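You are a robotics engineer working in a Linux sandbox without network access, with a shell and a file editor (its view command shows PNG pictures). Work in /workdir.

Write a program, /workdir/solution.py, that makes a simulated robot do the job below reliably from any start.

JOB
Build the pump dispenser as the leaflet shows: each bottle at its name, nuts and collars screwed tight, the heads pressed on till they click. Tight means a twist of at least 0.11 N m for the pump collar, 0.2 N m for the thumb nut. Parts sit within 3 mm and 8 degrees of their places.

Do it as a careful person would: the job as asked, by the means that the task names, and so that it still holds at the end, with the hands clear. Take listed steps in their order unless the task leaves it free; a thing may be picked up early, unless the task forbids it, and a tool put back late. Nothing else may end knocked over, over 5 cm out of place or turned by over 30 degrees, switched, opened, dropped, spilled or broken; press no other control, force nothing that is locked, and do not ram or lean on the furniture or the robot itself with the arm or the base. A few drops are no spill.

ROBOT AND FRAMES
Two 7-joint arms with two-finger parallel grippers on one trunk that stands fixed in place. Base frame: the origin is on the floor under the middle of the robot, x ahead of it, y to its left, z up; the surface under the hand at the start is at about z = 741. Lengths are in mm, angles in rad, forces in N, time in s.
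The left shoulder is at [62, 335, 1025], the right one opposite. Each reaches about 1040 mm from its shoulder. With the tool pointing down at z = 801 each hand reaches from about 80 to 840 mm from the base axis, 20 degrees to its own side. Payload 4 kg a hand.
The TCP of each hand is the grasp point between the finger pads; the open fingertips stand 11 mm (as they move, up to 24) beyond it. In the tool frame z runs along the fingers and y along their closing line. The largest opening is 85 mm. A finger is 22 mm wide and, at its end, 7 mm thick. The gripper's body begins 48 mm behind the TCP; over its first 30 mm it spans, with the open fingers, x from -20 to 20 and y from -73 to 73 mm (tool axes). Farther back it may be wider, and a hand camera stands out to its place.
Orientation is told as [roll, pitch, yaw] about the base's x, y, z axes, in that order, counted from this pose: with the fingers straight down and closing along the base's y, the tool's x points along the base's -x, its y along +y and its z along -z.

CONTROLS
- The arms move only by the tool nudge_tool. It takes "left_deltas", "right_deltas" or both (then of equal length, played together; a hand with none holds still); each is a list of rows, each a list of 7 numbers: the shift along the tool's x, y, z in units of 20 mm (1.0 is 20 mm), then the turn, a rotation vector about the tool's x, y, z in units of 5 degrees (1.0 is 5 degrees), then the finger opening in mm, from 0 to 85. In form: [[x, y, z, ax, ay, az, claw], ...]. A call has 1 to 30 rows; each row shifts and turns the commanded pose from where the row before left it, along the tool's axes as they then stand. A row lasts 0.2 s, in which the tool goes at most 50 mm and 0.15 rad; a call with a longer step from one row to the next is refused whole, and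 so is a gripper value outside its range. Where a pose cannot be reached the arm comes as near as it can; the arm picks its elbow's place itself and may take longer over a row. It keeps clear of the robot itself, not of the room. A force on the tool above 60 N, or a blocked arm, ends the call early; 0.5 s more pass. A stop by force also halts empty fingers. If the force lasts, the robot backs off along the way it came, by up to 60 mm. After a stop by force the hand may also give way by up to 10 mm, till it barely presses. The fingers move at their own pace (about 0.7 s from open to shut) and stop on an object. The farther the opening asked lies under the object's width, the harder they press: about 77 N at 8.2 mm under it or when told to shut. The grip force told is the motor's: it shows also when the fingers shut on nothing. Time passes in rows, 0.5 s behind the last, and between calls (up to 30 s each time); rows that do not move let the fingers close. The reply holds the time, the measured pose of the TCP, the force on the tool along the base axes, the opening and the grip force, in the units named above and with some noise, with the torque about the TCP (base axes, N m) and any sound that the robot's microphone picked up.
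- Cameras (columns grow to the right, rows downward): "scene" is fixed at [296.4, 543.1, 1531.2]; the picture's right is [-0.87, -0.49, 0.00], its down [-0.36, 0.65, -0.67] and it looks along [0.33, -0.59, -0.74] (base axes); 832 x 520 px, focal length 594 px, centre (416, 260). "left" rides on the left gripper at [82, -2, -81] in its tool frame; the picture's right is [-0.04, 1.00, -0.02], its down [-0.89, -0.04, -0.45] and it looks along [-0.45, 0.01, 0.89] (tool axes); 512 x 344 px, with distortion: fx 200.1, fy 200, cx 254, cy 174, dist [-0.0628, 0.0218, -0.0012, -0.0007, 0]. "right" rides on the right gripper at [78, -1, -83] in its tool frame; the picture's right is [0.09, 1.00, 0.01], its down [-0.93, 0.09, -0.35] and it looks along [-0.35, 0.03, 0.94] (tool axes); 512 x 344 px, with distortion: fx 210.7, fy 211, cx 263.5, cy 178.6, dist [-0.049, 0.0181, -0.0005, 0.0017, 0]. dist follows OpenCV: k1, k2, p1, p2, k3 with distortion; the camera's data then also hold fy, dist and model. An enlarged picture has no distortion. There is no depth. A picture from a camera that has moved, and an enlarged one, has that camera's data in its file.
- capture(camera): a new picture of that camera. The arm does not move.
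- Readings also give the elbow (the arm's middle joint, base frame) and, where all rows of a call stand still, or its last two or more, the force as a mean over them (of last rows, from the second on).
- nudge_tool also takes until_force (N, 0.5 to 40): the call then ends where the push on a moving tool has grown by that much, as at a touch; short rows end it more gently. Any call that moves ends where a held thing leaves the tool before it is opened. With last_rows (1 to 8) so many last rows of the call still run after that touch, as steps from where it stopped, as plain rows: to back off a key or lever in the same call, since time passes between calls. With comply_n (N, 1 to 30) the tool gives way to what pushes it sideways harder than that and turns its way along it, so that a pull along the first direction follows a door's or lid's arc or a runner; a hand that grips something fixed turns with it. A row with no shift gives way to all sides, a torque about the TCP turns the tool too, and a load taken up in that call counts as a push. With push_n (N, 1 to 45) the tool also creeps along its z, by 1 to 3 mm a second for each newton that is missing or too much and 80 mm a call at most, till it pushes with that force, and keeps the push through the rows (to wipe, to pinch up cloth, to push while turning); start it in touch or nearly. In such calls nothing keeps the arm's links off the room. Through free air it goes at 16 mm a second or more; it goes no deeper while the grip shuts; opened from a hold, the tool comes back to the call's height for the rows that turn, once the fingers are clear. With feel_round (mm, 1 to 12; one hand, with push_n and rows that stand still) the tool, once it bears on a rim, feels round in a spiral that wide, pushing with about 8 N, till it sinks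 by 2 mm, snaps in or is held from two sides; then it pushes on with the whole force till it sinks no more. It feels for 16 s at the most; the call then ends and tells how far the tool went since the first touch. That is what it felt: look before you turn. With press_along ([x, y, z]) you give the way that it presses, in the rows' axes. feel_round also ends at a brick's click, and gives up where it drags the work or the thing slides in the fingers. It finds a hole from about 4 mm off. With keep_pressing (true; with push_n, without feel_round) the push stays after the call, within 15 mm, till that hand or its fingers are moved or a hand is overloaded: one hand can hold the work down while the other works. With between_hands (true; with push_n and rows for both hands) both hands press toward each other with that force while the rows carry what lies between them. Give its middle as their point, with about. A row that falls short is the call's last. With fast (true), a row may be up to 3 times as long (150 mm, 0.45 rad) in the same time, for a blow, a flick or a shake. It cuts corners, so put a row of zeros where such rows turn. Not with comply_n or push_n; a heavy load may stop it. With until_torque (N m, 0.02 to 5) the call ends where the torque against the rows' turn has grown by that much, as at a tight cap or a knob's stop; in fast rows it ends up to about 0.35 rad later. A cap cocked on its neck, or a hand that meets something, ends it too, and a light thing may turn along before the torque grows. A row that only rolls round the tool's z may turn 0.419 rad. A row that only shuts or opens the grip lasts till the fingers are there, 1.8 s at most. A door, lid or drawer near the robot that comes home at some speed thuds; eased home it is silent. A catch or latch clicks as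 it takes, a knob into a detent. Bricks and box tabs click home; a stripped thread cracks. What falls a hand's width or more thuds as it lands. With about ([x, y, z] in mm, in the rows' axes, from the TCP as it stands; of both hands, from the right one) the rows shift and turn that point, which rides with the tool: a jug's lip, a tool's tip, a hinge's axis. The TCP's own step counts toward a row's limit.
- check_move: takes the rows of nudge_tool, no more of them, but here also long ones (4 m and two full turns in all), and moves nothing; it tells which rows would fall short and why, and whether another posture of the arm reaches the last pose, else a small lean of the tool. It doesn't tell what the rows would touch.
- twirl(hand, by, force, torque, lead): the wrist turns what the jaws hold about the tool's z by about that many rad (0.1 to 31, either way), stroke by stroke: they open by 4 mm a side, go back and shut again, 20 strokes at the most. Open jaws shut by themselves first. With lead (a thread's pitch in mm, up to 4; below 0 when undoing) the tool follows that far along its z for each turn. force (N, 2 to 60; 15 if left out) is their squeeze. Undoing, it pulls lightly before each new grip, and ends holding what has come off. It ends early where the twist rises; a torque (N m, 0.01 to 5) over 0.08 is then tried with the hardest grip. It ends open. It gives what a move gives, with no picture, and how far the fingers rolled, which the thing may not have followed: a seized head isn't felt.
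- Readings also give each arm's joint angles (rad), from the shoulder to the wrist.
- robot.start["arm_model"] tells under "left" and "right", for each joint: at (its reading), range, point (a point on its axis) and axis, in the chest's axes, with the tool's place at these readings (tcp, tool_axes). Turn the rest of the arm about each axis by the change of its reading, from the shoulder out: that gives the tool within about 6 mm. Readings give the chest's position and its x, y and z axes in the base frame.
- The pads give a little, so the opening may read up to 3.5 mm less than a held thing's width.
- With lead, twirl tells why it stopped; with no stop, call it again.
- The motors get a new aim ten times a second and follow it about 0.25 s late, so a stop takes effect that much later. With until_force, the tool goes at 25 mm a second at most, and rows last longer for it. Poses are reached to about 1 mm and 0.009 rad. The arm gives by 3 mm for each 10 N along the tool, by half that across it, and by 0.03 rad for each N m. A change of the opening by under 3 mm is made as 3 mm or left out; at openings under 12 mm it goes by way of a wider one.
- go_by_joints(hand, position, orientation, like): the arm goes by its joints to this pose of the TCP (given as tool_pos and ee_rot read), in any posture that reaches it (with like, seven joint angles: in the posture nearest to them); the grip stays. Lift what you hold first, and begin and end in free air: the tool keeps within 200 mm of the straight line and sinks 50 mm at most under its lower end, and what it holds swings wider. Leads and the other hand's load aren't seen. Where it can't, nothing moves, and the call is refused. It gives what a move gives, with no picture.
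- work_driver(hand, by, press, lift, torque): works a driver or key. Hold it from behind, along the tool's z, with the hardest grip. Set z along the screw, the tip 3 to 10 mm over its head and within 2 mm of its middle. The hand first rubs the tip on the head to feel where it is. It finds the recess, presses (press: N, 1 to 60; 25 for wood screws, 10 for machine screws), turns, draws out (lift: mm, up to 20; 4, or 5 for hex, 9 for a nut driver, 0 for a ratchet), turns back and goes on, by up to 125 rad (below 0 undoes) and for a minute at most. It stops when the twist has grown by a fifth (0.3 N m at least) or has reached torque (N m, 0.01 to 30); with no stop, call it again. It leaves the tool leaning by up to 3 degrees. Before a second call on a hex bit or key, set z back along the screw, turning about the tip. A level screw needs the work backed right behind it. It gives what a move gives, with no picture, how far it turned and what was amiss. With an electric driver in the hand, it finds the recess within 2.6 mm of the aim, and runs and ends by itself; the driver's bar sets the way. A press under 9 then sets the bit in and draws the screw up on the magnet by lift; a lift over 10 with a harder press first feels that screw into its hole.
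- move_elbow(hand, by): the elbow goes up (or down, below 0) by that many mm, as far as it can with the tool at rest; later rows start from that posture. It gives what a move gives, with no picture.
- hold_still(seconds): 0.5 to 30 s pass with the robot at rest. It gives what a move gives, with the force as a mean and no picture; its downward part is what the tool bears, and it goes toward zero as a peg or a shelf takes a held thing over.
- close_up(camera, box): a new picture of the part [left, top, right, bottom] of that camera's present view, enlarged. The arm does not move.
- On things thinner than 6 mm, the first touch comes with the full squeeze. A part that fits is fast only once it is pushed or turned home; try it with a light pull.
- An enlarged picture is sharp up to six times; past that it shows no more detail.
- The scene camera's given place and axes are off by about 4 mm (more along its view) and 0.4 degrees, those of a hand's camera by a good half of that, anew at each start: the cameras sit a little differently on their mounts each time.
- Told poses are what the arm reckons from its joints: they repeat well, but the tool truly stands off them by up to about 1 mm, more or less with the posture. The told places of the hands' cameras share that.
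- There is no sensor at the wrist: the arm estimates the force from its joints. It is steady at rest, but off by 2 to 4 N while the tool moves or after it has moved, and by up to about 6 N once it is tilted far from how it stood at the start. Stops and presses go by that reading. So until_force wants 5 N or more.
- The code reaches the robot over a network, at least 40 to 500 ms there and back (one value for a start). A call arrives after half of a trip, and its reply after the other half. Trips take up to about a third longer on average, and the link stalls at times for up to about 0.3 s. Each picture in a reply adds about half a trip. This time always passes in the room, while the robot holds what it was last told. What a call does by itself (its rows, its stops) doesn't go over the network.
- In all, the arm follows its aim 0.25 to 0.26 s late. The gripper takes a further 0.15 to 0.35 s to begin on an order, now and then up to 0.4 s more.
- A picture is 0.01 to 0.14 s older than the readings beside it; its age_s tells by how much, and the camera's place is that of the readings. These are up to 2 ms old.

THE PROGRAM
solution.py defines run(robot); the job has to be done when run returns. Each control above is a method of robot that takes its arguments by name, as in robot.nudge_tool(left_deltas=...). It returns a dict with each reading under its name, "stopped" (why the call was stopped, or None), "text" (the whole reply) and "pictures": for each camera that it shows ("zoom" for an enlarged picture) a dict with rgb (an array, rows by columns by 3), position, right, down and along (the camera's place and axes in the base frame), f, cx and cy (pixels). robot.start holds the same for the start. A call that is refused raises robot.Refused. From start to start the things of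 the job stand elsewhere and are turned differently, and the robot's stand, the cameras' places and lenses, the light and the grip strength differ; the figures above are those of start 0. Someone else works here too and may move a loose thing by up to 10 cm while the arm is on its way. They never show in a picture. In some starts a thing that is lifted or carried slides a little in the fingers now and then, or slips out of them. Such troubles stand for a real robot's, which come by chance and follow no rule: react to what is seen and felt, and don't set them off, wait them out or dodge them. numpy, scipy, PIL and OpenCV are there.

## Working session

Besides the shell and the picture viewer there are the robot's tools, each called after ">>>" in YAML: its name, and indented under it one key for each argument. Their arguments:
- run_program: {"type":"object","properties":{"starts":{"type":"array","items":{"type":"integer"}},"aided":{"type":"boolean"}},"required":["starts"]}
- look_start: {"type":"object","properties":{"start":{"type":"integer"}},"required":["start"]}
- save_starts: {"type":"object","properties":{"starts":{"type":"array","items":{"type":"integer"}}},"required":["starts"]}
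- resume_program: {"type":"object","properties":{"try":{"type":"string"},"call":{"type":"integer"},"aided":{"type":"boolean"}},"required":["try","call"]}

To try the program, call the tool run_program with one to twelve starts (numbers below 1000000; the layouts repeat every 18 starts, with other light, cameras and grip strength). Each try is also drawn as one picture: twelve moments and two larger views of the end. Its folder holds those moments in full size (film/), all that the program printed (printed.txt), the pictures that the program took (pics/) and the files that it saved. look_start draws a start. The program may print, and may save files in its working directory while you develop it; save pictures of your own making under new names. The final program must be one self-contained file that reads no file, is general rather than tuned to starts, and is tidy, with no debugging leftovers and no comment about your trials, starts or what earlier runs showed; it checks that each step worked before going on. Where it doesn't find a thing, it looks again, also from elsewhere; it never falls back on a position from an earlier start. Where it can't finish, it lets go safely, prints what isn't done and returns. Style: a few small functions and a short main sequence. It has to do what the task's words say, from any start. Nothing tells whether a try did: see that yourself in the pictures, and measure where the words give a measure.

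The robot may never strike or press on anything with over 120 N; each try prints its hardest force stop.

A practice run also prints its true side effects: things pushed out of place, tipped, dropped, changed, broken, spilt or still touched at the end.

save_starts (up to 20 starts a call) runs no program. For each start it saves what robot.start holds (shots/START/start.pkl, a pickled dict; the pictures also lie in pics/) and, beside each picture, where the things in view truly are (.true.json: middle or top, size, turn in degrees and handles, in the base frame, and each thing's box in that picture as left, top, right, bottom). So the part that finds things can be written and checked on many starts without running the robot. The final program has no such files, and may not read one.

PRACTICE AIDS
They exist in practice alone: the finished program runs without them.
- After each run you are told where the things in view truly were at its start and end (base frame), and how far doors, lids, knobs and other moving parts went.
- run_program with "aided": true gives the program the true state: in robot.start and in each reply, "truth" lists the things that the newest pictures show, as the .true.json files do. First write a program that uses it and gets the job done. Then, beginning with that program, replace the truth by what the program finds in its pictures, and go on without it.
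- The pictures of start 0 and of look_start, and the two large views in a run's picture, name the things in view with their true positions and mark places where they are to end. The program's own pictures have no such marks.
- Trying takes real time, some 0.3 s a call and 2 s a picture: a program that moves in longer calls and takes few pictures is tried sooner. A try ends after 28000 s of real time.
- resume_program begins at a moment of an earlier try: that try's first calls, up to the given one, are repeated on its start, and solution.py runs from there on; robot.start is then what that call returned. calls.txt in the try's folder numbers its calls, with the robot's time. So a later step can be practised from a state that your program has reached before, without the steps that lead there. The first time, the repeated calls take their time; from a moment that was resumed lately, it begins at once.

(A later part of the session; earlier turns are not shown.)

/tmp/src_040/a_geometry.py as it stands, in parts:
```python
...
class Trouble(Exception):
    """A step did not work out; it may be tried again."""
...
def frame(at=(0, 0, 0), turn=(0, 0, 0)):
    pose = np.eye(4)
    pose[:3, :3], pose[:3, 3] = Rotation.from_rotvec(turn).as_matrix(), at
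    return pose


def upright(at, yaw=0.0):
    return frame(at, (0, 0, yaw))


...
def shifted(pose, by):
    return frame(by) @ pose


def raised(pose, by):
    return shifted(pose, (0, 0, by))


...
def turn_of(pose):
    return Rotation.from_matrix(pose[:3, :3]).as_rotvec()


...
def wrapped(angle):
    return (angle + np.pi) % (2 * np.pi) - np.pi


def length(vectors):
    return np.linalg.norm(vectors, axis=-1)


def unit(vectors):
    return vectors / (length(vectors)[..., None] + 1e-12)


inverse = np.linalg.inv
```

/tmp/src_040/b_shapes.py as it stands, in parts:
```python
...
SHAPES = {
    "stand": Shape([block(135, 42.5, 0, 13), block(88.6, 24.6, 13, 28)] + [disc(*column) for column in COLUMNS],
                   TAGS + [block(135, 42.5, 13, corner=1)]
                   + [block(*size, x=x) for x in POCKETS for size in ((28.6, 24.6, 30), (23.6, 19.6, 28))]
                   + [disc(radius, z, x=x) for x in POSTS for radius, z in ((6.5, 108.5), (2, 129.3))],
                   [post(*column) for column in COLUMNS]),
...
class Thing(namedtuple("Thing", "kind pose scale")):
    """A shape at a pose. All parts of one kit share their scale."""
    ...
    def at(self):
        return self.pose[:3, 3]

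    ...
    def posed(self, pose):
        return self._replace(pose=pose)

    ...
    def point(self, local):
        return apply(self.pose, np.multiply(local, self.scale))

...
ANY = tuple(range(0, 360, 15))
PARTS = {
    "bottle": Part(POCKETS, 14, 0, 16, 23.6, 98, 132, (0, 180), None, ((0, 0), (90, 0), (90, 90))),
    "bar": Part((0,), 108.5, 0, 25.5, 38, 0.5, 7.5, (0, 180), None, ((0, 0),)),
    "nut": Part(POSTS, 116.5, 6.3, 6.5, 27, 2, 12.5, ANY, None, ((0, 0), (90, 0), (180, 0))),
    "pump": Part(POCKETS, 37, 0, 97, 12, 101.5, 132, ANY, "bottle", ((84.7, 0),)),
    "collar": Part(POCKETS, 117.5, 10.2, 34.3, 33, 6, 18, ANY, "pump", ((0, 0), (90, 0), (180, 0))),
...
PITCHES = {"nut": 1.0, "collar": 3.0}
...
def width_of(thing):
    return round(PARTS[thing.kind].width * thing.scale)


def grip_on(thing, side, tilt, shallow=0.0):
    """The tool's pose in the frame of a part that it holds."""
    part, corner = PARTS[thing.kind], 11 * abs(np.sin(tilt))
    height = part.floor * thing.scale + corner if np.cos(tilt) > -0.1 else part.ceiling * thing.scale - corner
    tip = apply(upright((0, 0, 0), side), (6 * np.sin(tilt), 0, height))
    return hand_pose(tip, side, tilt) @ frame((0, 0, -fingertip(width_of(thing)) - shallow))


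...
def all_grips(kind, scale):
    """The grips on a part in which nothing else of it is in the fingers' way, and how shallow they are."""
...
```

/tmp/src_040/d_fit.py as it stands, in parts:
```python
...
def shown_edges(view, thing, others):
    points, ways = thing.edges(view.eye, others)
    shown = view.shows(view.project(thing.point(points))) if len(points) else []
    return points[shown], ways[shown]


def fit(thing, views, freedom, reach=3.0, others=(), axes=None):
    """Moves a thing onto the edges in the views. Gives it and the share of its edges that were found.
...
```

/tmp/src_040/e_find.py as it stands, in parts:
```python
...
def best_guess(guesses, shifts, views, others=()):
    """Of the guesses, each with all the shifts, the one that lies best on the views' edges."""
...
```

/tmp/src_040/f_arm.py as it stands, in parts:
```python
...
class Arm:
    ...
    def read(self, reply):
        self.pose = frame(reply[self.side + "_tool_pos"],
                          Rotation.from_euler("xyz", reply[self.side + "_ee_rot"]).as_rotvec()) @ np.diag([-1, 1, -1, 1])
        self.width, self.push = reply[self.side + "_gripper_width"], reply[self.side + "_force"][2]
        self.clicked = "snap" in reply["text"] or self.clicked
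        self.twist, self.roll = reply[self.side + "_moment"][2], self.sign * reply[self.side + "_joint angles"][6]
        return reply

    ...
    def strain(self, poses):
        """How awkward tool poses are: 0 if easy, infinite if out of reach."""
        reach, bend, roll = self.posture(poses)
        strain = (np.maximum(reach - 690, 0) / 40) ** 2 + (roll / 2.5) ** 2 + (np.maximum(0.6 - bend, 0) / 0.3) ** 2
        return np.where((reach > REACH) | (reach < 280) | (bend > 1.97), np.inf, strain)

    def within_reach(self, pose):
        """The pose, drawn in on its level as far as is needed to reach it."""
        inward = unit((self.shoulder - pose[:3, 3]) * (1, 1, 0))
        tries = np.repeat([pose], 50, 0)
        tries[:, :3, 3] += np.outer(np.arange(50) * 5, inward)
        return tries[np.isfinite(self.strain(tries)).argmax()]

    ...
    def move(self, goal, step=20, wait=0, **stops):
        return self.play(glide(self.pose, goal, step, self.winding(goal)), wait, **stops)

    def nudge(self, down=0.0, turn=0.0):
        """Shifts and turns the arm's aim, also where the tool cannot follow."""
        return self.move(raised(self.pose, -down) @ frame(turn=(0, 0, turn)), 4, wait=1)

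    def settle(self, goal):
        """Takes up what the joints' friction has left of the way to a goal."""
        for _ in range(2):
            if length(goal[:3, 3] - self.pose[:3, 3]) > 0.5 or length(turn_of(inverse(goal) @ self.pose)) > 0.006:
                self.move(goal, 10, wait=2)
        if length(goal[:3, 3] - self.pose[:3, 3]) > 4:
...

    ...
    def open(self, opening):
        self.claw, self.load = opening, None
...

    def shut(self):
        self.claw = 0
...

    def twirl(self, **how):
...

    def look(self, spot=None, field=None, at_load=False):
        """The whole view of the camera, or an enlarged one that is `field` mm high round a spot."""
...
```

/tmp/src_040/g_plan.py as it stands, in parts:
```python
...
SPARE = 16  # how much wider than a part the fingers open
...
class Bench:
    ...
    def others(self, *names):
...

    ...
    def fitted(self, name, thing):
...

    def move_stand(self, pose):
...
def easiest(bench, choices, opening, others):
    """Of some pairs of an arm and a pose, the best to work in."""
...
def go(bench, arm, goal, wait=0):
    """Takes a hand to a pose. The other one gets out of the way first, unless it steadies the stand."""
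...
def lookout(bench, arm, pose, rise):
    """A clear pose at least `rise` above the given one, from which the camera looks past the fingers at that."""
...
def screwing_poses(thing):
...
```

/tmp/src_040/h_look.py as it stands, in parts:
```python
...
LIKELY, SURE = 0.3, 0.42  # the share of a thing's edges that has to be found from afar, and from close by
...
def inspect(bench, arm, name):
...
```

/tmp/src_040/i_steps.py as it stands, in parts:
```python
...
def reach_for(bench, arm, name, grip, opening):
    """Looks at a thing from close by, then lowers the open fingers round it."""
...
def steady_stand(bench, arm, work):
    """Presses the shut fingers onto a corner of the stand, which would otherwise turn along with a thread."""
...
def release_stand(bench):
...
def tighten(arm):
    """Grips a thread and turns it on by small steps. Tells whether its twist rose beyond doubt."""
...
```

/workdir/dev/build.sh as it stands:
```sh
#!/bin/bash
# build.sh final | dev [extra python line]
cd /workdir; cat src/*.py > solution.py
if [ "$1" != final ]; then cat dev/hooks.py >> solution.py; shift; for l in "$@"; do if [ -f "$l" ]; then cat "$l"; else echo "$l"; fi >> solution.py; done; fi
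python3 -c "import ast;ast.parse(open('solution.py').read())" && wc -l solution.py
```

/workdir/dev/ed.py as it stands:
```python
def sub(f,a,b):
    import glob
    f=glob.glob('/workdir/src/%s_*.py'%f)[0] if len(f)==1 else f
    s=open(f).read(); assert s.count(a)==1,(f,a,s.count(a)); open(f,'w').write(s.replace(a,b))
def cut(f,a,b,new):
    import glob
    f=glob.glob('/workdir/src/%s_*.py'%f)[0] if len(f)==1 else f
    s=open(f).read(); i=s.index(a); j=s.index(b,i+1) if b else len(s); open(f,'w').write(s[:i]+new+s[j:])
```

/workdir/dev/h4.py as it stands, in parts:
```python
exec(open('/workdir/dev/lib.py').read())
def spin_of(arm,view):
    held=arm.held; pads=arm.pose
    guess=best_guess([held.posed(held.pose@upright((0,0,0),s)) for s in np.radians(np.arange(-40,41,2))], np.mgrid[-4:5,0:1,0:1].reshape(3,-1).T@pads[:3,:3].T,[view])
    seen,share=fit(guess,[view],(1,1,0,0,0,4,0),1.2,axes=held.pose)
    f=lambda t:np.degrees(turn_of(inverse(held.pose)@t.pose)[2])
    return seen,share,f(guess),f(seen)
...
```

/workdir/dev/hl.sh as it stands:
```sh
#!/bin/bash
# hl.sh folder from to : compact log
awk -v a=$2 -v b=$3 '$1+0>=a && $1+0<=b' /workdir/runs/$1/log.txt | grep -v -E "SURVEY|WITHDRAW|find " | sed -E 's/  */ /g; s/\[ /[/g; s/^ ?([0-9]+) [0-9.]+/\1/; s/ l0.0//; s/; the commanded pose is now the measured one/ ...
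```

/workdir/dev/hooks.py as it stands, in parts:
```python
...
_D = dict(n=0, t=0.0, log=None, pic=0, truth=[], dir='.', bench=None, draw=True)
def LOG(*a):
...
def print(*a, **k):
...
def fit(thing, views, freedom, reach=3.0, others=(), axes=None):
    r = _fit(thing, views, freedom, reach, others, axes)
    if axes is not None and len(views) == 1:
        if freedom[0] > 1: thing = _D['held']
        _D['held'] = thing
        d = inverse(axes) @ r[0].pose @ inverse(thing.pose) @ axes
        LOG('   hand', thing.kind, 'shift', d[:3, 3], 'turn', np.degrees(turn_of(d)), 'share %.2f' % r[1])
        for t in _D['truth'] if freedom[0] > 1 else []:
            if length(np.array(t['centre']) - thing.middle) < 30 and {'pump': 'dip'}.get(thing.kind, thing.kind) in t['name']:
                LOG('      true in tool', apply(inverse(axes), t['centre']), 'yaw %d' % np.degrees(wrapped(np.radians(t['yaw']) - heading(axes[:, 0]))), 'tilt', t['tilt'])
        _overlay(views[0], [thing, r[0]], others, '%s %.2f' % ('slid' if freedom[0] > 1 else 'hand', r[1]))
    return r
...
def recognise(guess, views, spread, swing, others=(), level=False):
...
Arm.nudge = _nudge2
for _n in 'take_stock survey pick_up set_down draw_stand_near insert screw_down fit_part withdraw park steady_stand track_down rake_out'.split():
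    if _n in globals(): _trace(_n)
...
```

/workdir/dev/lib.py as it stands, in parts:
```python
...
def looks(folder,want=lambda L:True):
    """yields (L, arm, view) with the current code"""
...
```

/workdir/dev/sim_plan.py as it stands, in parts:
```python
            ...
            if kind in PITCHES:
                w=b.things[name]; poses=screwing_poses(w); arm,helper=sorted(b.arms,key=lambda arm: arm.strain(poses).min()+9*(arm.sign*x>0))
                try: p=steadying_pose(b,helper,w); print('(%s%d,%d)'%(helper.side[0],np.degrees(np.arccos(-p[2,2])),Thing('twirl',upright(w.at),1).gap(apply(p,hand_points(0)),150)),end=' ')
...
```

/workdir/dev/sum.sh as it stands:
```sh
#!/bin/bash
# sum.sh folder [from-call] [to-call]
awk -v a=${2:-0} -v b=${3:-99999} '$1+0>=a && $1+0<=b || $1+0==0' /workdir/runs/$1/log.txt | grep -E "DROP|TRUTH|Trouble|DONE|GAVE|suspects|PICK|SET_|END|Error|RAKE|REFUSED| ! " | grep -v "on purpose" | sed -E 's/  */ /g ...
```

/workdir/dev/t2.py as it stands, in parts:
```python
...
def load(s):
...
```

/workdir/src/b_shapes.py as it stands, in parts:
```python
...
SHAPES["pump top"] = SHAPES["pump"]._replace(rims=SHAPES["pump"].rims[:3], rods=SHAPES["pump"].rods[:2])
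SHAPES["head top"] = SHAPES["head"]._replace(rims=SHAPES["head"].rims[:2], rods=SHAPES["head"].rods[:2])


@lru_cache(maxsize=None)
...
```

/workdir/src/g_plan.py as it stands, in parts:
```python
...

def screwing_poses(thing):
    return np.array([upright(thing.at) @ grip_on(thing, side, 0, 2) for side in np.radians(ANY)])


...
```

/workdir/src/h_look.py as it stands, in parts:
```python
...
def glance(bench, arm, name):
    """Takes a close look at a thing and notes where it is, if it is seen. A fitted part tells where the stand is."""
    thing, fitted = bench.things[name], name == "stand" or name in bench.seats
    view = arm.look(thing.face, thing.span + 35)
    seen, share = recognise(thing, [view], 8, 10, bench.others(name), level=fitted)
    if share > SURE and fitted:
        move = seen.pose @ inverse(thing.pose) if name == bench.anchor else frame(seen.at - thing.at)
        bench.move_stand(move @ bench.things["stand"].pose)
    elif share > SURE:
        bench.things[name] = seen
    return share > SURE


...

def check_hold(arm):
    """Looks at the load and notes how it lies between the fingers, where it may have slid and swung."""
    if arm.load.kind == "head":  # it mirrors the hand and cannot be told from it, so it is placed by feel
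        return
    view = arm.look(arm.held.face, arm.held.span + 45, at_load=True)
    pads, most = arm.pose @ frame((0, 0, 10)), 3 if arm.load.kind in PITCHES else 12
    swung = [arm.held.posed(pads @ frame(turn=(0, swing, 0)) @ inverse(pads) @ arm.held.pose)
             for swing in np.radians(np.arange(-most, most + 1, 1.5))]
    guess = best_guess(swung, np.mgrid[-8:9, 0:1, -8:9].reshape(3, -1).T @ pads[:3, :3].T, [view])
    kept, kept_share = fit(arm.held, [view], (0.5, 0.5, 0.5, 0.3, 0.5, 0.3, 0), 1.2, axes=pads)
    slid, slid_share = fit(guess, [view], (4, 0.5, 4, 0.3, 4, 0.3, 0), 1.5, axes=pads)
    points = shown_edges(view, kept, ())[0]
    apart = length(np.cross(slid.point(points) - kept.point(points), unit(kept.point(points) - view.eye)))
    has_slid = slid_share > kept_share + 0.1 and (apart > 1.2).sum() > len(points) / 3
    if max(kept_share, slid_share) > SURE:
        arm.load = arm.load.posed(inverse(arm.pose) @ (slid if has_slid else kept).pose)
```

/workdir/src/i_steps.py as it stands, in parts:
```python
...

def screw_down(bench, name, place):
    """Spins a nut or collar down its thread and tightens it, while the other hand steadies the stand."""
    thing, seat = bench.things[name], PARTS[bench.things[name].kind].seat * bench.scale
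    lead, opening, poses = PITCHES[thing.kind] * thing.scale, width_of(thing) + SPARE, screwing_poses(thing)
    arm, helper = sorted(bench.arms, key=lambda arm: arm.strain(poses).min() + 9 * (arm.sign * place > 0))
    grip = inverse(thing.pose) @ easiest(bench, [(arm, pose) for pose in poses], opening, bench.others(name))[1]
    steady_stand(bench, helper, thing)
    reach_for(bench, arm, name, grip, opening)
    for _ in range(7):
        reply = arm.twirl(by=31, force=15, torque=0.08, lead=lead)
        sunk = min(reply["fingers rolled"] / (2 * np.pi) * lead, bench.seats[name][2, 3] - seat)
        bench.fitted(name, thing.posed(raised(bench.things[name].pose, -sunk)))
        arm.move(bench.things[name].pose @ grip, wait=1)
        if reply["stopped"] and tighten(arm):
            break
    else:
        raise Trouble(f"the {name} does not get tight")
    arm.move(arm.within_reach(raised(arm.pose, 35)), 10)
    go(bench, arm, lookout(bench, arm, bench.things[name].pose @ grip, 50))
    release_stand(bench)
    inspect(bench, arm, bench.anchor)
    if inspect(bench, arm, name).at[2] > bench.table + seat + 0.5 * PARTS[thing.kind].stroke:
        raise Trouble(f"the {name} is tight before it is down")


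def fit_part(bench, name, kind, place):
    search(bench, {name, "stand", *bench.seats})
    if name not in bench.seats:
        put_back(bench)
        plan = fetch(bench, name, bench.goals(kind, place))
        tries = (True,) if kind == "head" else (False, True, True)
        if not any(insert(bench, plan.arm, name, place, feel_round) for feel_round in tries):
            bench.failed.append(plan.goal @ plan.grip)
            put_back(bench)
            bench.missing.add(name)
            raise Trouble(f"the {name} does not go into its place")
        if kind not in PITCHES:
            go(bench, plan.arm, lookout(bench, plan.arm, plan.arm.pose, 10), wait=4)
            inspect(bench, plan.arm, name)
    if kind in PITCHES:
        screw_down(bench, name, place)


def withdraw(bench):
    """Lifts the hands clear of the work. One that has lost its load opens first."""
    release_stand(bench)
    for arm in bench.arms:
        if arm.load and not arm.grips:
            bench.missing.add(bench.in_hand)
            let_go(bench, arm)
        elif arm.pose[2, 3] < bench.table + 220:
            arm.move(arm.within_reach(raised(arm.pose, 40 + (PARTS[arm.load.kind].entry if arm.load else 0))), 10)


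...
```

View /tmp/a.png

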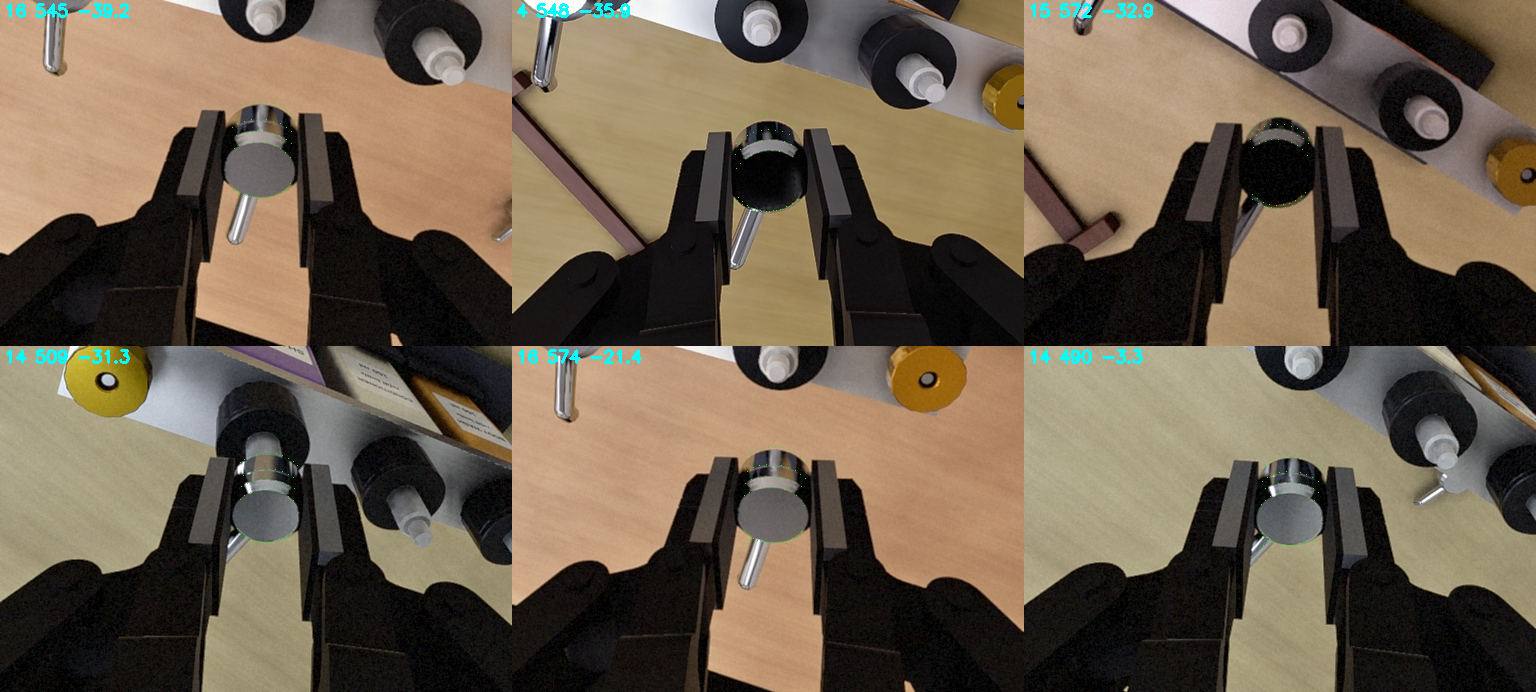

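```bash
cd /workdir && python3 - <<'E'
exec(open('dev/ed.py').read())
cut('dev/h4.py','def spin_of','    f=lambda','''SHAPES["nozzle"] = SHAPES["head"]._replace(rims=[], rods=SHAPES["head"].rods[:2])
def spin_of(arm,view):
    held=arm.held; pads=arm.pose
    guess=best_guess([Thing("nozzle",held.pose@upright((0,0,0),s),held.scale) for s in np.radians(np.arange(-40,41,1))], np.mgrid[0:1,-1:1.1:.5,0:1].reshape(3,-1).T@pads[:3,:3].T,[view])
    seen,share=fit(guess._replace(kind='head'),[view],(1,1,0,0,0,4,0),1.2,axes=held.pose)
''')
E
python3 dev/h4.py 029_start4 034_start14 034_start17 037_start{12,15,16,3}
```

```text
029 4 504 true 1  -3.0  -2.1 0.47 |  -3.0  -2.1 0.47 |  -3.0  -2.1 0.47 |
029 4 527 true -0   5.5   3.3 0.47 |   5.5   3.3 0.47 |   5.5   3.3 0.47 |
029 4 548 true -0   0.0  -0.6 0.53 |   0.0  -0.6 0.53 |   0.0  -0.6 0.53 |
029 4 573 true -0   2.2   1.7 0.68 |   2.2   1.7 0.68 |   2.2   1.7 0.68 |
034 14 53 true -2   4.9   3.6 0.50 |   4.9   3.6 0.50 |   4.9   3.6 0.50 |
034 14 490 true -3   1.7  -2.0 0.56 |   1.7  -2.0 0.56 |   1.7  -2.0 0.54 |
034 14 509 true -3  -2.3  -3.5 0.64 |  -2.3  -3.5 0.66 |  -2.3  -3.5 0.64 |
034 17 570 true 1  -1.0  -0.1 0.60 |  -1.0  -0.1 0.60 |  -1.0  -0.1 0.60 |
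034 17 596 true 0  -2.1  -0.3 0.69 |  -2.1  -0.3 0.69 |  -2.1  -0.3 0.69 |
034 17 611 true -1  -2.3  -0.8 0.62 |  -2.3  -0.8 0.62 |  -2.3  -0.8 0.62 |
034 17 631 true -1  -0.2   0.9 0.60 |  -0.2   0.9 0.60 |  -0.2   0.9 0.60 |
037 12 498 true 0  -0.0   1.3 0.52 |  -0.0   1.3 0.52 |  -0.0   1.3 0.52 |
037 12 530 true -2  -2.4  -0.5 0.48 |  -2.4  -0.5 0.49 |  -2.4  -0.5 0.48 |
037 12 613 true -12  -2.0  -1.0 0.41 |  -2.0  -1.0 0.41 |  -2.0  -1.0 0.41 |
037 15 541 true 0   2.9   2.1 0.52 |   2.9   2.2 0.52 |   2.9   2.1 0.52 |
037 15 572 true 1   2.1   2.4 0.54 |   2.1   2.4 0.54 |   2.1   2.4 0.54 |
037 16 514 true -1  -1.4   0.3 0.51 |  -1.4   0.3 0.51 |  -1.4   0.3 0.49 |
037 16 545 true 1  -1.2   1.4 0.57 |  -1.2   1.3 0.56 |  -1.2   1.4 0.57 |
037 16 574 true 0   3.0   1.9 0.62 |   3.0   1.9 0.62 |   3.0   1.9 0.62 |
037 3 54 true 6   2.0   0.9 0.68 |   2.0   0.9 0.68 |   2.0   0.9 0.68 |
037 3 571 true 0   1.7   1.0 0.57 |   1.7   1.0 0.57 |   1.7   0.9 0.57 |
037 3 596 true -2   0.8   1.5 0.65 |   0.8   1.5 0.65 |   0.8   1.5 0.65 |
037 3 618 true -2   0.2   1.6 0.64 |   0.2   1.6 0.64 |   0.2   1.6 0.64 |
```

```bash
cd /workdir && python3 - <<'E'
exec(open('dev/ed.py').read())
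sub('b','''rims[:2], rods=SHAPES["head"].rods[:2])
''','''rims[:2], rods=SHAPES["head"].rods[:2])
SHAPES["nozzle"] = SHAPES["head top"]._replace(rims=[])
''')
cut('h','def check_hold(arm):',None,'''def after_sliding(held, view, pads):
    """A held thing as it lies now, if it has clearly slid or swung between the pads."""
    most = 3 if held.kind in PITCHES else 12
    swung = [held.posed(pads @ frame(turn=(0, swing, 0)) @ inverse(pads) @ held.pose)
             for swing in np.radians(np.arange(-most, most + 1, 1.5))]
    guess = best_guess(swung, np.mgrid[-8:9, 0:1, -8:9].reshape(3, -1).T @ pads[:3, :3].T, [view])
    kept, kept_share = fit(held, [view], (0.5, 0.5, 0.5, 0.3, 0.5, 0.3, 0), 1.2, axes=pads)
    slid, slid_share = fit(guess, [view], (4, 0.5, 4, 0.3, 4, 0.3, 0), 1.5, axes=pads)
    points = shown_edges(view, kept, ())[0]
    apart = length(np.cross(slid.point(points) - kept.point(points), unit(kept.point(points) - view.eye)))
    if max(kept_share, slid_share) < SURE:
        return held
    return slid if slid_share > kept_share + 0.1 and (apart > 1.2).sum() > len(points) / 3 else kept


def after_rolling(head, view, pads):
    """A held head as its nozzle points now. The rest of it mirrors the hand too well to show where it lies."""
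    nozzles = [Thing("nozzle", head.pose @ upright((0, 0, 0), roll), head.scale) for roll in np.radians(range(-40, 41))]
    nozzle = best_guess(nozzles, np.outer(np.linspace(-1, 1, 5), pads[:3, 1]), [view])
    seen, share = fit(head.posed(nozzle.pose), [view], (1, 1, 0, 0, 0, 4, 0), 1.2, axes=head.pose)
    roll = turn_of(inverse(head.pose) @ seen.pose)[2]
    return head.posed(head.pose @ upright((0, 0, 0), roll)) if head.stands and share > LIKELY and abs(roll) > 0.08 else head


def check_hold(arm):
    """Looks at the load and notes how it lies between the fingers."""
    view = arm.look(arm.held.face, arm.held.span + 45, at_load=True)
    seen = (after_rolling if arm.load.kind == "head" else after_sliding)(arm.held, view, arm.pose @ frame((0, 0, 10)))
    arm.load = arm.load.posed(inverse(arm.pose) @ seen.pose)


''')
sub('dev/hooks.py',"        if freedom[0] > 1: thing = _D['held']","        if freedom[0] > 1: thing = _D['held']\n        if freedom[0] == 1: thing = thing.posed(axes)")
sub('dev/hooks.py',"for t in _D['truth'] if freedom[0] > 1 else []:","for t in _D['truth'] if freedom[0] >= 1 else []:")
E
cat > dev/x_turn.py <<'E'
RESUME = ('040_start46', 575)
_ch = check_hold
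def check_hold(arm):
    if arm.load.kind != 'head': _ch(arm)
def park(bench):
    helper, arm = bench.arms; name = 'head 3'; head = bench.things[name]
    def truth(l):
        arm.look(head.face, 80); LOG('CASE', l, [(t['name'][-4:], t['centre'], t['yaw'], t['tilt']) for t in _D['truth'] if abs(t['centre'][1] + 95) < 15 or 'stand' in t['name']])
    grip = grip_on(head, np.radians(75), 0)
    steady_stand(bench, helper, bench.things['collar 3'])
    reach_for(bench, arm, name, grip, 38); truth('before'); arm.shut()
    for k in range(10):
        arm.nudge(turn=-np.radians(1.5))
        if abs(arm.twist) > .6: break
    truth('turned'); arm.open(38); truth('open')
    arm.move(raised(arm.pose, 35), 10); release_stand(bench); truth('end')
E
dev/build.sh dev dev/x_turn.py
```

```text
1816 solution.py
```

>>> resume_program:
  try: "040_start46"
  call: 575
  aided: true

```text
start 46: the program ran to its end; ended at 1784 s after 35 calls; force stops 0; side effects: none; picture: runs/041_start46/film.png
truly, at the start (base frame, mm): dispenser stand middle [721.0, -41.0, 797.0], turned -93.0 degrees; shampoo refill bottle middle [737.0, 167.0, 793.0], turned -72.0 degrees; dip tube pump middle [747.0, -260.0, 806.0], turned 174.0 degrees; conditioner refill bottle middle [649.0, 376.0, 793.0], turned -118.0 degrees; dip tube pump middle [745.0, -305.0, 806.0], turned -70.0 degrees; body wash refill bottle middle [803.0, 266.0, 793.0], turned -52.0 degrees; dip tube pump middle [743.0, -350.0, 806.0], turned 136.0 degrees; locking bar middle [458.0, 182.0, 747.0], turned 105.0 degrees; pump collar middle [670.0, -198.0, 746.0], turned -101.0 degrees; pump head middle [550.0, -77.0, 744.0], turned -110.0 degrees; pump collar middle [640.0, -257.0, 746.0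], turned -101.0 degrees; pump head middle [552.0, -270.0, 744.0], turned -69.0 degrees; pump collar middle [682.0, -362.0, 746.0], turned -108.0 degrees; pump head middle [629.0, 181.0, 744.0], turned 79.0 degrees; thumb nut middle [627.0, -208.0, 743.0], turned -62.0 degrees; thumb nut middle [590.0, 290.0, 743.0], turned -103.0 degrees
truly, at the end (base frame, mm): dispenser stand middle [688.0, -42.0, 797.0], turned -97.0 degrees; shampoo refill bottle middle [695.0, 13.0, 806.0], turned -97.0 degrees; dip tube pump middle [695.0, 13.0, 829.0], turned -162.0 degrees; conditioner refill bottle middle [687.0, -43.0, 806.0], turned -97.0 degrees; dip tube pump middle [687.0, -43.0, 829.0], turned -38.0 degrees; body wash refill bottle middle [681.0, -98.0, 806.0], turned -97.0 degrees; dip tube pump middle [681.0, -97.0, 829.0], turned 161.0 degrees; locking bar middle [688.0, -42.0, 843.0], turned 84.0 degrees; pump collar middle [695.0, 13.0, 858.0], turned -78.0 degrees; pump head middle [675.0, -43.0, 888.0], turned -93.0 degrees; pump collar middle [687.0, -43.0, 858.0], turned -63.0 degrees; pump head middle [669.0, -96.0, 889.0], turned -96.0 degrees; pump collar middle [681.0, -98.0, 858.0], turned -85.0 degrees; pump head middle [684.0, 14.0, 888.0], turned -95.0 degrees; thumb nut middle [675.0, -151.0, 853.0], turned -7.0 degrees; thumb nut middle [701.0, 66.0, 853.0], turned -70.0 degrees
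The dispenser is built.
```

```bash
cd /workdir; dev/hl.sh 041_start46 584 700 | cut -c1-260; grep -n -A12 "no longer held" runs/040_start47/log.txt | head -0; dev/sum.sh 040_start47 | head -24 | tail -19
```

```text
585 nudges [+4 z773.1 F8] [+4 z773.1 F13] [+4 z773.0 F18] [+4 z772.7 F23]
585 see head@[679.7 -96.8 879.3] y-109.9 moved [0.8 -1. 0. ] -15.2 share 0.81
587 feel False off [0.3 -0. 0.5] push 1.0
589 CASE before [('tand', [688.0, -42.0, 797.0], -97.0, 0), ('ttle', [681.0, -98.0, 806.0], -97.0, 0), ('pump', [681.0, -97.0, 829.0], 147.0, 0), ('head', [670.0, -93.0, 889.0], -112.0, 2), ('llar', [
590 shut 21.1 at [680.2 -96.3 905.6] roll 0.7
601 nudges -0.02 -0.07 -0.14 -0.10 -0.10 -0.08 -0.09 -0.10 0.03 -0.02
601 CASE turned [('tand', [688.0, -42.0, 797.0], -97.0, 0), ('ttle', [681.0, -98.0, 806.0], -97.0, 0), ('pump', [681.0, -97.0, 829.0], 161.0, 0), ('head', [669.0, -96.0, 889.0], -97.0, 2), ('llar', [6
603 CASE open [('tand', [688.0, -42.0, 797.0], -97.0, 0), ('ttle', [681.0, -98.0, 806.0], -97.0, 0), ('pump', [681.0, -97.0, 829.0], 161.0, 0), ('head', [669.0, -96.0, 889.0], -97.0, 2), ('llar', [681
610 nudges
610 CASE end [('tand', [688.0, -42.0, 797.0], -97.0, 0), ('ttle', [681.0, -98.0, 806.0], -97.0, 0), ('pump', [681.0, -97.0, 829.0], 161.0, 0), ('head', [669.0, -96.0, 889.0], -96.0, 1), ('llar', [681.
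610 PRINT The dispenser is built.
610 END real 253
144 ! nudge_tool stopped in row 2 (left hand): the held thing left the tool; the commanded pose is now the measured one []
144 PRINT Trouble: the nut is no longer held
183 suspects 24s nut@[570 295 736] y0.0 l0.0 0.79 | nut@[570 295 736] y0.0 l0.0 0.79 
190 suspects 9s nut@[570 295 736] y0.0 l0.0 0.82 | nut@[570 295 736] y0.0 l0.0 0.82 
190 PICK_UP nut 1 left side0 tilt0
247 PICK_UP nut 2 right side15 tilt0
308 PICK_UP pump 1 right side-90 tilt22
329 PICK_UP pump 2 right side120 tilt15
349 PICK_UP pump 3 right side15 tilt15
370 PICK_UP collar 1 right side45 tilt22
428 PICK_UP collar 2 right side15 tilt15
477 PICK_UP collar 3 right side-30 tilt7
534 PICK_UP head 1 left side105 tilt7
560 ! nudge_tool None ['heard: snap']
569 PICK_UP head 2 left side60 tilt7
596 ! nudge_tool None ['heard: snap']
604 PICK_UP head 3 right side90 tilt7
632 ! nudge_tool None ['heard: snap']
642 END real 3911
```

```bash
cd /workdir && python3 - <<'E'
exec(open('dev/ed.py').read())
sub('g','''def screwing_poses(thing):
    return np.array([upright(thing.at) @ grip_on(thing, side, 0, 2) for side in np.radians(ANY)])
''','''def turning_poses(thing):
    """The poses of an upright hand that can turn a fitted part."""
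    grips, shallow = all_grips(thing.kind, thing.scale)
    return thing.pose @ grips[(shallow == 2) & (grips[:, 2, 2] < -0.999)]
''')
cut('h','    seen, share = recognise(thing, [view], 8, 10,','    return share > SURE','''    seen, share = recognise(thing, [view], 8, 30 if thing.kind == "head" else 10, bench.others(name), level=fitted)
    if share > SURE and name == bench.anchor:
        bench.move_stand(seen.pose @ inverse(thing.pose) @ bench.things["stand"].pose)
    elif share > SURE and fitted:
        bench.move_stand(shifted(bench.things["stand"].pose, seen.at - thing.at))
        bench.fitted(name, seen)
    elif share > SURE:
        bench.things[name] = seen
''')
cut('i','def screw_down(bench, name, place):','def fit_part','''def close_in(bench, name, place):
    """Lowers one hand round a fitted part while the other steadies the stand. Gives that arm and its grip."""
    thing = bench.things[name]
    poses, opening = turning_poses(thing), width_of(thing) + SPARE
    arm, helper = sorted(bench.arms, key=lambda arm: arm.strain(poses).min() + 9 * (arm.sign * place > 0))
    grip = inverse(thing.pose) @ easiest(bench, [(arm, pose) for pose in poses], opening, bench.others(name))[1]
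    steady_stand(bench, helper, thing)
    reach_for(bench, arm, name, grip, opening)
    return arm, grip


def step_back(bench, arm, name, grip):
    """Takes both hands off the stand and looks at a fitted part."""
    arm.move(arm.within_reach(raised(arm.pose, 35)), 10)
    go(bench, arm, lookout(bench, arm, bench.things[name].pose @ grip, 50))
    release_stand(bench)
    inspect(bench, arm, bench.anchor)
    return inspect(bench, arm, name)


def screw_down(bench, name, place):
    """Spins a nut or collar down its thread and tightens it."""
    thing, part = bench.things[name], PARTS[bench.things[name].kind]
    lead, seat = PITCHES[thing.kind] * bench.scale, part.seat * bench.scale
    arm, grip = close_in(bench, name, place)
    for _ in range(7):
        reply = arm.twirl(by=31, force=15, torque=0.08, lead=lead)
        sunk = min(reply["fingers rolled"] / (2 * np.pi) * lead, bench.seats[name][2, 3] - seat)
        bench.fitted(name, thing.posed(raised(bench.things[name].pose, -sunk)))
        arm.move(bench.things[name].pose @ grip, wait=1)
        if reply["stopped"] and tighten(arm):
            break
    else:
        raise Trouble(f"the {name} does not get tight")
    if step_back(bench, arm, name, grip).at[2] > bench.table + seat + 0.5 * part.stroke:
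        raise Trouble(f"the {name} is tight before it is down")


def is_askew(bench, head):
    return abs(wrapped(head.yaw - bench.things["stand"].yaw)) > np.radians(5.5)


def aim_nozzle(bench, name, place):
    """Turns a fitted head till its nozzle points to the front of the stand."""
    arm, grip = close_in(bench, name, place)
    opening = arm.claw
    arm.shut()
    arm.settle(bench.seat("head", place) @ grip)
    arm.open(opening)
    if is_askew(bench, step_back(bench, arm, name, grip)):
        raise Trouble(f"the {name} still points aside")


''')
sub('i','''        screw_down(bench, name, place)


def withdraw''','''        screw_down(bench, name, place)
    elif kind == "head" and is_askew(bench, bench.things[name]):
        aim_nozzle(bench, name, place)


def withdraw''')
sub('i','''    """Lifts the hands clear of the work. One that has lost its load opens first."""
    release_stand(bench)
    for arm in bench.arms:
''','''    """Lifts the hands clear of the work. One that grips a fitted part, or has lost its load, opens first."""
    release_stand(bench)
    for arm in bench.arms:
        if not arm.load and arm.width > arm.claw + 5:
            arm.open(min(arm.width + SPARE, 85))
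''')
E
sed -i 's/screwing_poses/turning_poses/' dev/sim_plan.py; sed -i "s/track_down rake_out'/track_down rake_out aim_nozzle'/" dev/hooks.py
cat > dev/h5.py <<'E'
exec(open('/workdir/dev/lib.py').read())
for d in sys.argv[1:]:
    out=[]
    for L,a,v in looks(d,lambda L:len(L['args'])>0 and not L['kw']):
        n=min(L['things'],key=lambda n:length(L['things'][n].face-L['args'][0]) if SHAPES[L['things'][n].kind].rims else 999)
        if L['things'][n].kind!='head' or L['args'][1]>100: continue
        o=[t for m,t in L['things'].items() if m!=n and m not in L['missing']]
        t,s=recognise(L['things'][n],[v],8,30,o,level=n in L['seats'])
        T=[x for x in L['truth'] if 'head' in x['name'] and length(np.array(x['centre'])-t.middle)<25]
        out.append('%s%.1f/%.2f'%('F' if n in L['seats'] else '',np.degrees(wrapped(t.yaw-np.radians(T[0]['yaw']))) if T else 99,s))
    print(d,*out)
E
python3 dev/h5.py 039_start{30,33,42,43} 040_start{44,45,46,47,49,50} 037_start{3,16}
```

```text
039_start30 -0.7/0.77 F0.5/0.74 -0.9/0.69 F0.9/0.70 0.6/0.83 F-0.7/0.83
039_start33 1.7/0.77 F1.0/0.78 -0.8/0.88 F1.2/0.80 -0.3/0.74 F-1.3/0.75
039_start42 -1.0/0.75 F0.6/0.80 1.0/0.69 F-0.4/0.68 0.5/0.71 F1.1/0.86
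039_start43 -1.4/0.75 F0.9/0.69 -1.1/0.73 F1.7/0.75 -0.7/0.74 F0.7/0.85
040_start44 1.3/0.80 F1.6/0.88 0.8/0.78 F1.0/0.79 1.6/0.78 F1.7/0.86
040_start45 0.6/0.54 1.4/0.80 F-0.7/0.78 -1.2/0.83 F-0.5/0.79 0.9/0.73 F1.5/0.79
040_start46 -0.9/0.67 F1.3/0.71 -1.0/0.78 F1.2/0.85 1.6/0.78 F1.4/0.80
040_start47 -0.5/0.82 F1.2/0.87 0.1/0.79 F1.2/0.84 1.5/0.79 F-0.7/0.64
040_start49 1.6/0.81 F1.3/0.89 1.1/0.79 F1.2/0.50 0.6/0.86 F-1.3/0.82
040_start50 0.8/0.70 1.5/0.79 F1.8/0.75 -2.8/0.53 F2.3/0.61 0.1/0.67 F0.5/0.64
037_start3 -0.2/0.72 99.0/0.00 0.1/0.64 F0.3/0.77 1.4/0.76 F0.8/0.84 1.5/0.79 F1.0/0.86
037_start16 0.9/0.72 F-0.9/0.84 -0.5/0.74 F1.2/0.83 -1.0/0.73 F1.7/0.80
```

```bash
cd /workdir && sed -i 's/np.radians(5.5)/np.radians(5)/' src/i_steps.py && cat > dev/x_skew.py <<'E'
# dev only: wrong belief about the heads' roll; first seen in hand, others only after fitting
_ch = check_hold
_sk = {}
def check_hold(arm):
    n = _D['bench'].in_hand; first = arm.load.kind == 'head' and n not in _sk and 'collar 3' in _D['bench'].seats
    k = (int(n[-1]) + int(_D['bench'].table)) % 3
    if first: _sk[n] = 1
    if first and k == 0: arm.load = arm.load.posed(arm.load.pose @ upright((0, 0, 0), .25)); LOG('SKEW before', n)
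    _ch(arm)
    if first and k > 0: arm.load = arm.load.posed(arm.load.pose @ upright((0, 0, 0), .25 * (-1) ** k)); LOG('SKEW after', n)
E
cp -r src /tmp/src_042; python3 dev/sim_plan.py 0 5 | cut -c1-250; dev/build.sh dev "MAX_TROUBLES=6" dev/x_skew.py
```

```text
0 over 38 move [-40.   0.] 15 gap 30 | bottle l7 l7 l15 | bar r7 | nut l0 (r42,150) r15 (l42,150) | pump r15 r15 r7 | collar l7 (r42,113) l7 (l42,64) r15 (l42,112) | head l-7 r7 r0 t 12
5 over 62 move [-48.  32.] 18 gap 30 | bottle l38 l15 l30 | bar r-7 | nut l0 (r42,150) r15 (l42,150) | pump r15 r7 r7 | collar l7 (r42,116) r0 (l42,69) r0 (l42,117) | head r0 r0 r-15 t 12
1847 solution.py
```

>>> run_program:
  starts: [54,55,56,59]
  aided: true

```text
start 54: the program ran to its end; ended at 1729 s after 639 calls; force stops 0; side effects: none; picture: runs/042_start54/film.png
truly, at the start (base frame, mm): dispenser stand middle [711.0, -32.0, 808.0], turned -106.0 degrees; shampoo refill bottle middle [660.0, 350.0, 803.0], turned -121.0 degrees; dip tube pump middle [787.0, -313.0, 818.0], turned -95.0 degrees; conditioner refill bottle middle [782.0, 160.0, 803.0], turned -114.0 degrees; dip tube pump middle [769.0, -359.0, 818.0], turned -54.0 degrees; body wash refill bottle middle [714.0, 253.0, 803.0], turned -79.0 degrees; dip tube pump middle [751.0, -405.0, 818.0], turned 135.0 degrees; locking bar middle [566.0, 177.0, 756.0], turned 87.0 degrees; pump collar middle [713.0, 161.0, 752.0], turned -94.0 degrees; pump head middle [665.0, -248.0, 749.0], turned -147.0 degrees; pump collar middle [494.0, -212.0, 752.0], turned -114.0 degrees; pump head middle [586.0, -272.0, 749.0], turned -64.0 degrees; pump collar middle [666.0, -389.0, 752.0], turned -101.0 degrees; pump head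 middle [633.0, 207.0, 749.0], turned 74.0 degrees; thumb nut middle [769.0, -239.0, 748.0], turned -106.0 degrees; thumb nut middle [515.0, -122.0, 748.0], turned -97.0 degrees
truly, at the end (base frame, mm): dispenser stand middle [677.0, -27.0, 808.0], turned -95.0 degrees; shampoo refill bottle middle [683.0, 35.0, 818.0], turned -96.0 degrees; conditioner refill bottle middle [677.0, -27.0, 818.0], turned -96.0 degrees; dip tube pump middle [676.0, -26.0, 843.0], turned -38.0 degrees; body wash refill bottle middle [671.0, -88.0, 818.0], turned -95.0 degrees; locking bar middle [677.0, -26.0, 858.0], turned 85.0 degrees; pump collar middle [683.0, 35.0, 874.0], turned -66.0 degrees; pump head middle [664.0, -25.0, 908.0], turned -96.0 degrees; pump collar middle [677.0, -27.0, 874.0], turned -116.0 degrees; pump head middle [659.0, -86.0, 909.0], turned -97.0 degrees; pump collar middle [671.0, -88.0, 874.0], turned -101.0 degrees; pump head middle [671.0, 36.0, 908.0], turned -96.0 degrees; thumb nut middle [666.0, -146.0, 870.0], turned 156.0 degrees; thumb nut middle [688.0, 93.0, 870.0], turned 172.0 degrees; bar rest middle [548.0, 190.0, 747.0], turned -100.0 degrees
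Trouble: the head 3 still points aside
The dispenser is built.

start 55: the program ran to its end; ended at 2199 s after 992 calls; force stops 0; side effects: none; picture: runs/042_start55/film.png
truly, at the start (base frame, mm): dispenser stand middle [718.0, -43.0, 805.0], turned -66.0 degrees; shampoo refill bottle middle [825.0, 160.0, 800.0], turned -111.0 degrees; dip tube pump middle [781.0, -298.0, 814.0], turned -130.0 degrees; conditioner refill bottle middle [645.0, 352.0, 800.0], turned -95.0 degrees; dip tube pump middle [769.0, -341.0, 814.0], turned -50.0 degrees; body wash refill bottle middle [748.0, 266.0, 800.0], turned -84.0 degrees; dip tube pump middle [756.0, -384.0, 814.0], turned 11.0 degrees; locking bar middle [545.0, 163.0, 757.0], turned -151.0 degrees; pump collar middle [685.0, -232.0, 755.0], turned -75.0 degrees; pump head middle [474.0, -209.0, 752.0], turned -126.0 degrees; pump collar middle [629.0, -305.0, 755.0], turned -91.0 degrees; pump head middle [711.0, 175.0, 752.0], turned -108.0 degrees; pump collar middle [612.0, -198.0, 755.0], turned -100.0 degrees; pump head middle [562.0, -424.0, 752.0], turned -63.0 degrees; thumb nut middle [665.0, -396.0, 751.0], turned -45.0 degrees; thumb nut middle [685.0, 140.0, 751.0], turned -87.0 degrees
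truly, at the end (base frame, mm): dispenser stand middle [695.0, -47.0, 805.0], turned -70.0 degrees; shampoo refill bottle middle [677.0, 5.0, 813.0], turned -70.0 degrees; dip tube pump middle [677.0, 4.0, 836.0], turned -116.0 degrees; conditioner refill bottle middle [696.0, -47.0, 813.0], turned -70.0 degrees; dip tube pump middle [696.0, -47.0, 836.0], turned -8.0 degrees; body wash refill bottle middle [715.0, -100.0, 813.0], turned -70.0 degrees; locking bar middle [696.0, -47.0, 850.0], turned -70.0 degrees; pump collar middle [696.0, -47.0, 864.0], turned 61.0 degrees; pump head middle [686.0, -51.0, 894.0], turned -69.0 degrees; pump collar middle [715.0, -100.0, 864.0], turned 59.0 degrees; pump head middle [666.0, 0.0, 894.0], turned -67.0 degrees; pump collar middle [677.0, 5.0, 864.0], turned 35.0 degrees; pump head middle [704.0, -105.0, 894.0], turned -69.0 degrees; thumb nut middle [732.0, -148.0, 860.0], turned 143.0 degrees; thumb nut middle [659.0, 54.0, 860.0], turned 83.0 degrees
Trouble: the nut 2 does not get tight
Trouble: the head is no longer held
The dispenser is built.

start 56: the program ran to its end; ended at 1487 s after 543 calls; force stops 0; side effects: pd collar1 is still touched; picture: runs/042_start56/film.png
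truly, at the start (base frame, mm): dispenser stand middle [691.0, -90.0, 808.0], turned -105.0 degrees; shampoo refill bottle middle [750.0, 105.0, 803.0], turned -88.0 degrees; dip tube pump middle [700.0, -338.0, 818.0], turned 133.0 degrees; conditioner refill bottle middle [755.0, 307.0, 803.0], turned -93.0 degrees; dip tube pump middle [713.0, -388.0, 818.0], turned -58.0 degrees; body wash refill bottle middle [769.0, 174.0, 803.0], turned -84.0 degrees; dip tube pump middle [726.0, -438.0, 818.0], turned 37.0 degrees; locking bar middle [572.0, 134.0, 750.0], turned -140.0 degrees; pump collar middle [554.0, -208.0, 750.0], turned -127.0 degrees; pump head middle [563.0, -274.0, 747.0], turned -115.0 degrees; pump collar middle [620.0, -337.0, 750.0], turned -95.0 degrees; pump head middle [458.0, -363.0, 747.0], turned -122.0 degrees; pump collar middle [643.0, -477.0, 750.0], turned -78.0 degrees; pump head middle [685.0, 93.0, 747.0], turned -54.0 degrees; thumb nut middle [539.0, -336.0, 746.0], turned -102.0 degrees; thumb nut middle [719.0, 166.0, 746.0], turned -74.0 degrees
truly, at the end (base frame, mm): dispenser stand middle [657.0, -80.0, 808.0], turned -86.0 degrees; shampoo refill bottle middle [652.0, -17.0, 818.0], turned -86.0 degrees; dip tube pump middle [651.0, -17.0, 844.0], turned 171.0 degrees; conditioner refill bottle middle [657.0, -81.0, 818.0], turned -86.0 degrees; dip tube pump middle [658.0, -81.0, 844.0], turned -34.0 degrees; body wash refill bottle middle [662.0, -145.0, 818.0], turned -86.0 degrees; dip tube pump middle [662.0, -145.0, 844.0], turned 67.0 degrees; locking bar middle [657.0, -81.0, 860.0], turned -86.0 degrees; pump collar middle [652.0, -17.0, 876.0], turned -58.0 degrees; pump head middle [563.0, -274.0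, 747.0], turned -115.0 degrees; pump collar middle [512.0, -171.0, 802.0], turned -65.0 degrees; pump head middle [458.0, -363.0, 747.0], turned -122.0 degrees; pump head middle [685.0, 93.0, 747.0], turned -54.0 degrees; thumb nut middle [666.0, -204.0, 871.0], turned 149.0 degrees; thumb nut middle [648.0, 43.0, 871.0], turned 168.0 degrees; pump rack middle [713.0, -388.0, 797.0], turned -76.0 degrees
Trouble: the fingers met something on their way to the collar 2
Trouble: the bar 1 is not where it was
Trouble: the collar 2 is not where it was
Trouble: the right hand does not get to where it should
Trouble: the right hand does not get to where it should
Trouble: the right hand does not get to where it should
cut: too many troubles

start 59: the program ran to its end; ended at 1695 s after 619 calls; force stops 0; side effects: none; picture: runs/042_start59/film.png
truly, at the start (base frame, mm): dispenser stand middle [696.0, -121.0, 797.0], turned -106.0 degrees; shampoo refill bottle middle [808.0, 138.0, 793.0], turned 110.0 degrees; dip tube pump middle [764.0, -330.0, 807.0], turned 112.0 degrees; conditioner refill bottle middle [899.0, 200.0, 793.0], turned -146.0 degrees; dip tube pump middle [746.0, -375.0, 807.0], turned -159.0 degrees; body wash refill bottle middle [837.0, 42.0, 793.0], turned 79.0 degrees; dip tube pump middle [729.0, -421.0, 807.0], turned 154.0 degrees; locking bar middle [543.0, 102.0, 748.0], turned -95.0 degrees; pump collar middle [658.0, -298.0, 743.0], turned -99.0 degrees; pump head middle [519.0, -222.0, 740.0], turned -66.0 degrees; pump collar middle [519.0, -398.0, 743.0], turned -81.0 degrees; pump head middle [564.0, -276.0, 740.0], turned -93.0 degrees; pump collar middle [678.0, 124.0, 743.0], turned -112.0 degrees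; pump head middle [631.0, -441.0, 740.0], turned 53.0 degrees; thumb nut middle [655.0, -393.0, 739.0], turned -88.0 degrees; thumb nut middle [685.0, 248.0, 739.0], turned -94.0 degrees
truly, at the end (base frame, mm): dispenser stand middle [650.0, -95.0, 797.0], turned -93.0 degrees; shampoo refill bottle middle [653.0, -35.0, 807.0], turned 88.0 degrees; conditioner refill bottle middle [651.0, -95.0, 807.0], turned -93.0 degrees; dip tube pump middle [651.0, -94.0, 832.0], turned -134.0 degrees; body wash refill bottle middle [647.0, -155.0, 807.0], turned 87.0 degrees; locking bar middle [650.0, -95.0, 847.0], turned -93.0 degrees; pump collar middle [651.0, -95.0, 863.0], turned 49.0 degrees; pump head middle [641.0, -35.0, 895.0], turned -94.0 degrees; pump collar middle [647.0, -155.0, 863.0], turned 126.0 degrees; pump head middle [638.0, -93.0, 895.0], turned -94.0 degrees; pump collar middle [653.0, -35.0, 863.0], turned 51.0 degrees; pump head middle [635.0, -154.0, 895.0], turned -94.0 degrees; thumb nut middle [644.0, -212.0, 858.0], turned 158.0 degrees; thumb nut middle [656.0, 22.0, 858.0], turned 120.0 degrees; pump rack middle [746.0, -375.0, 788.0], turned -111.0 degrees
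The dispenser is built.
```

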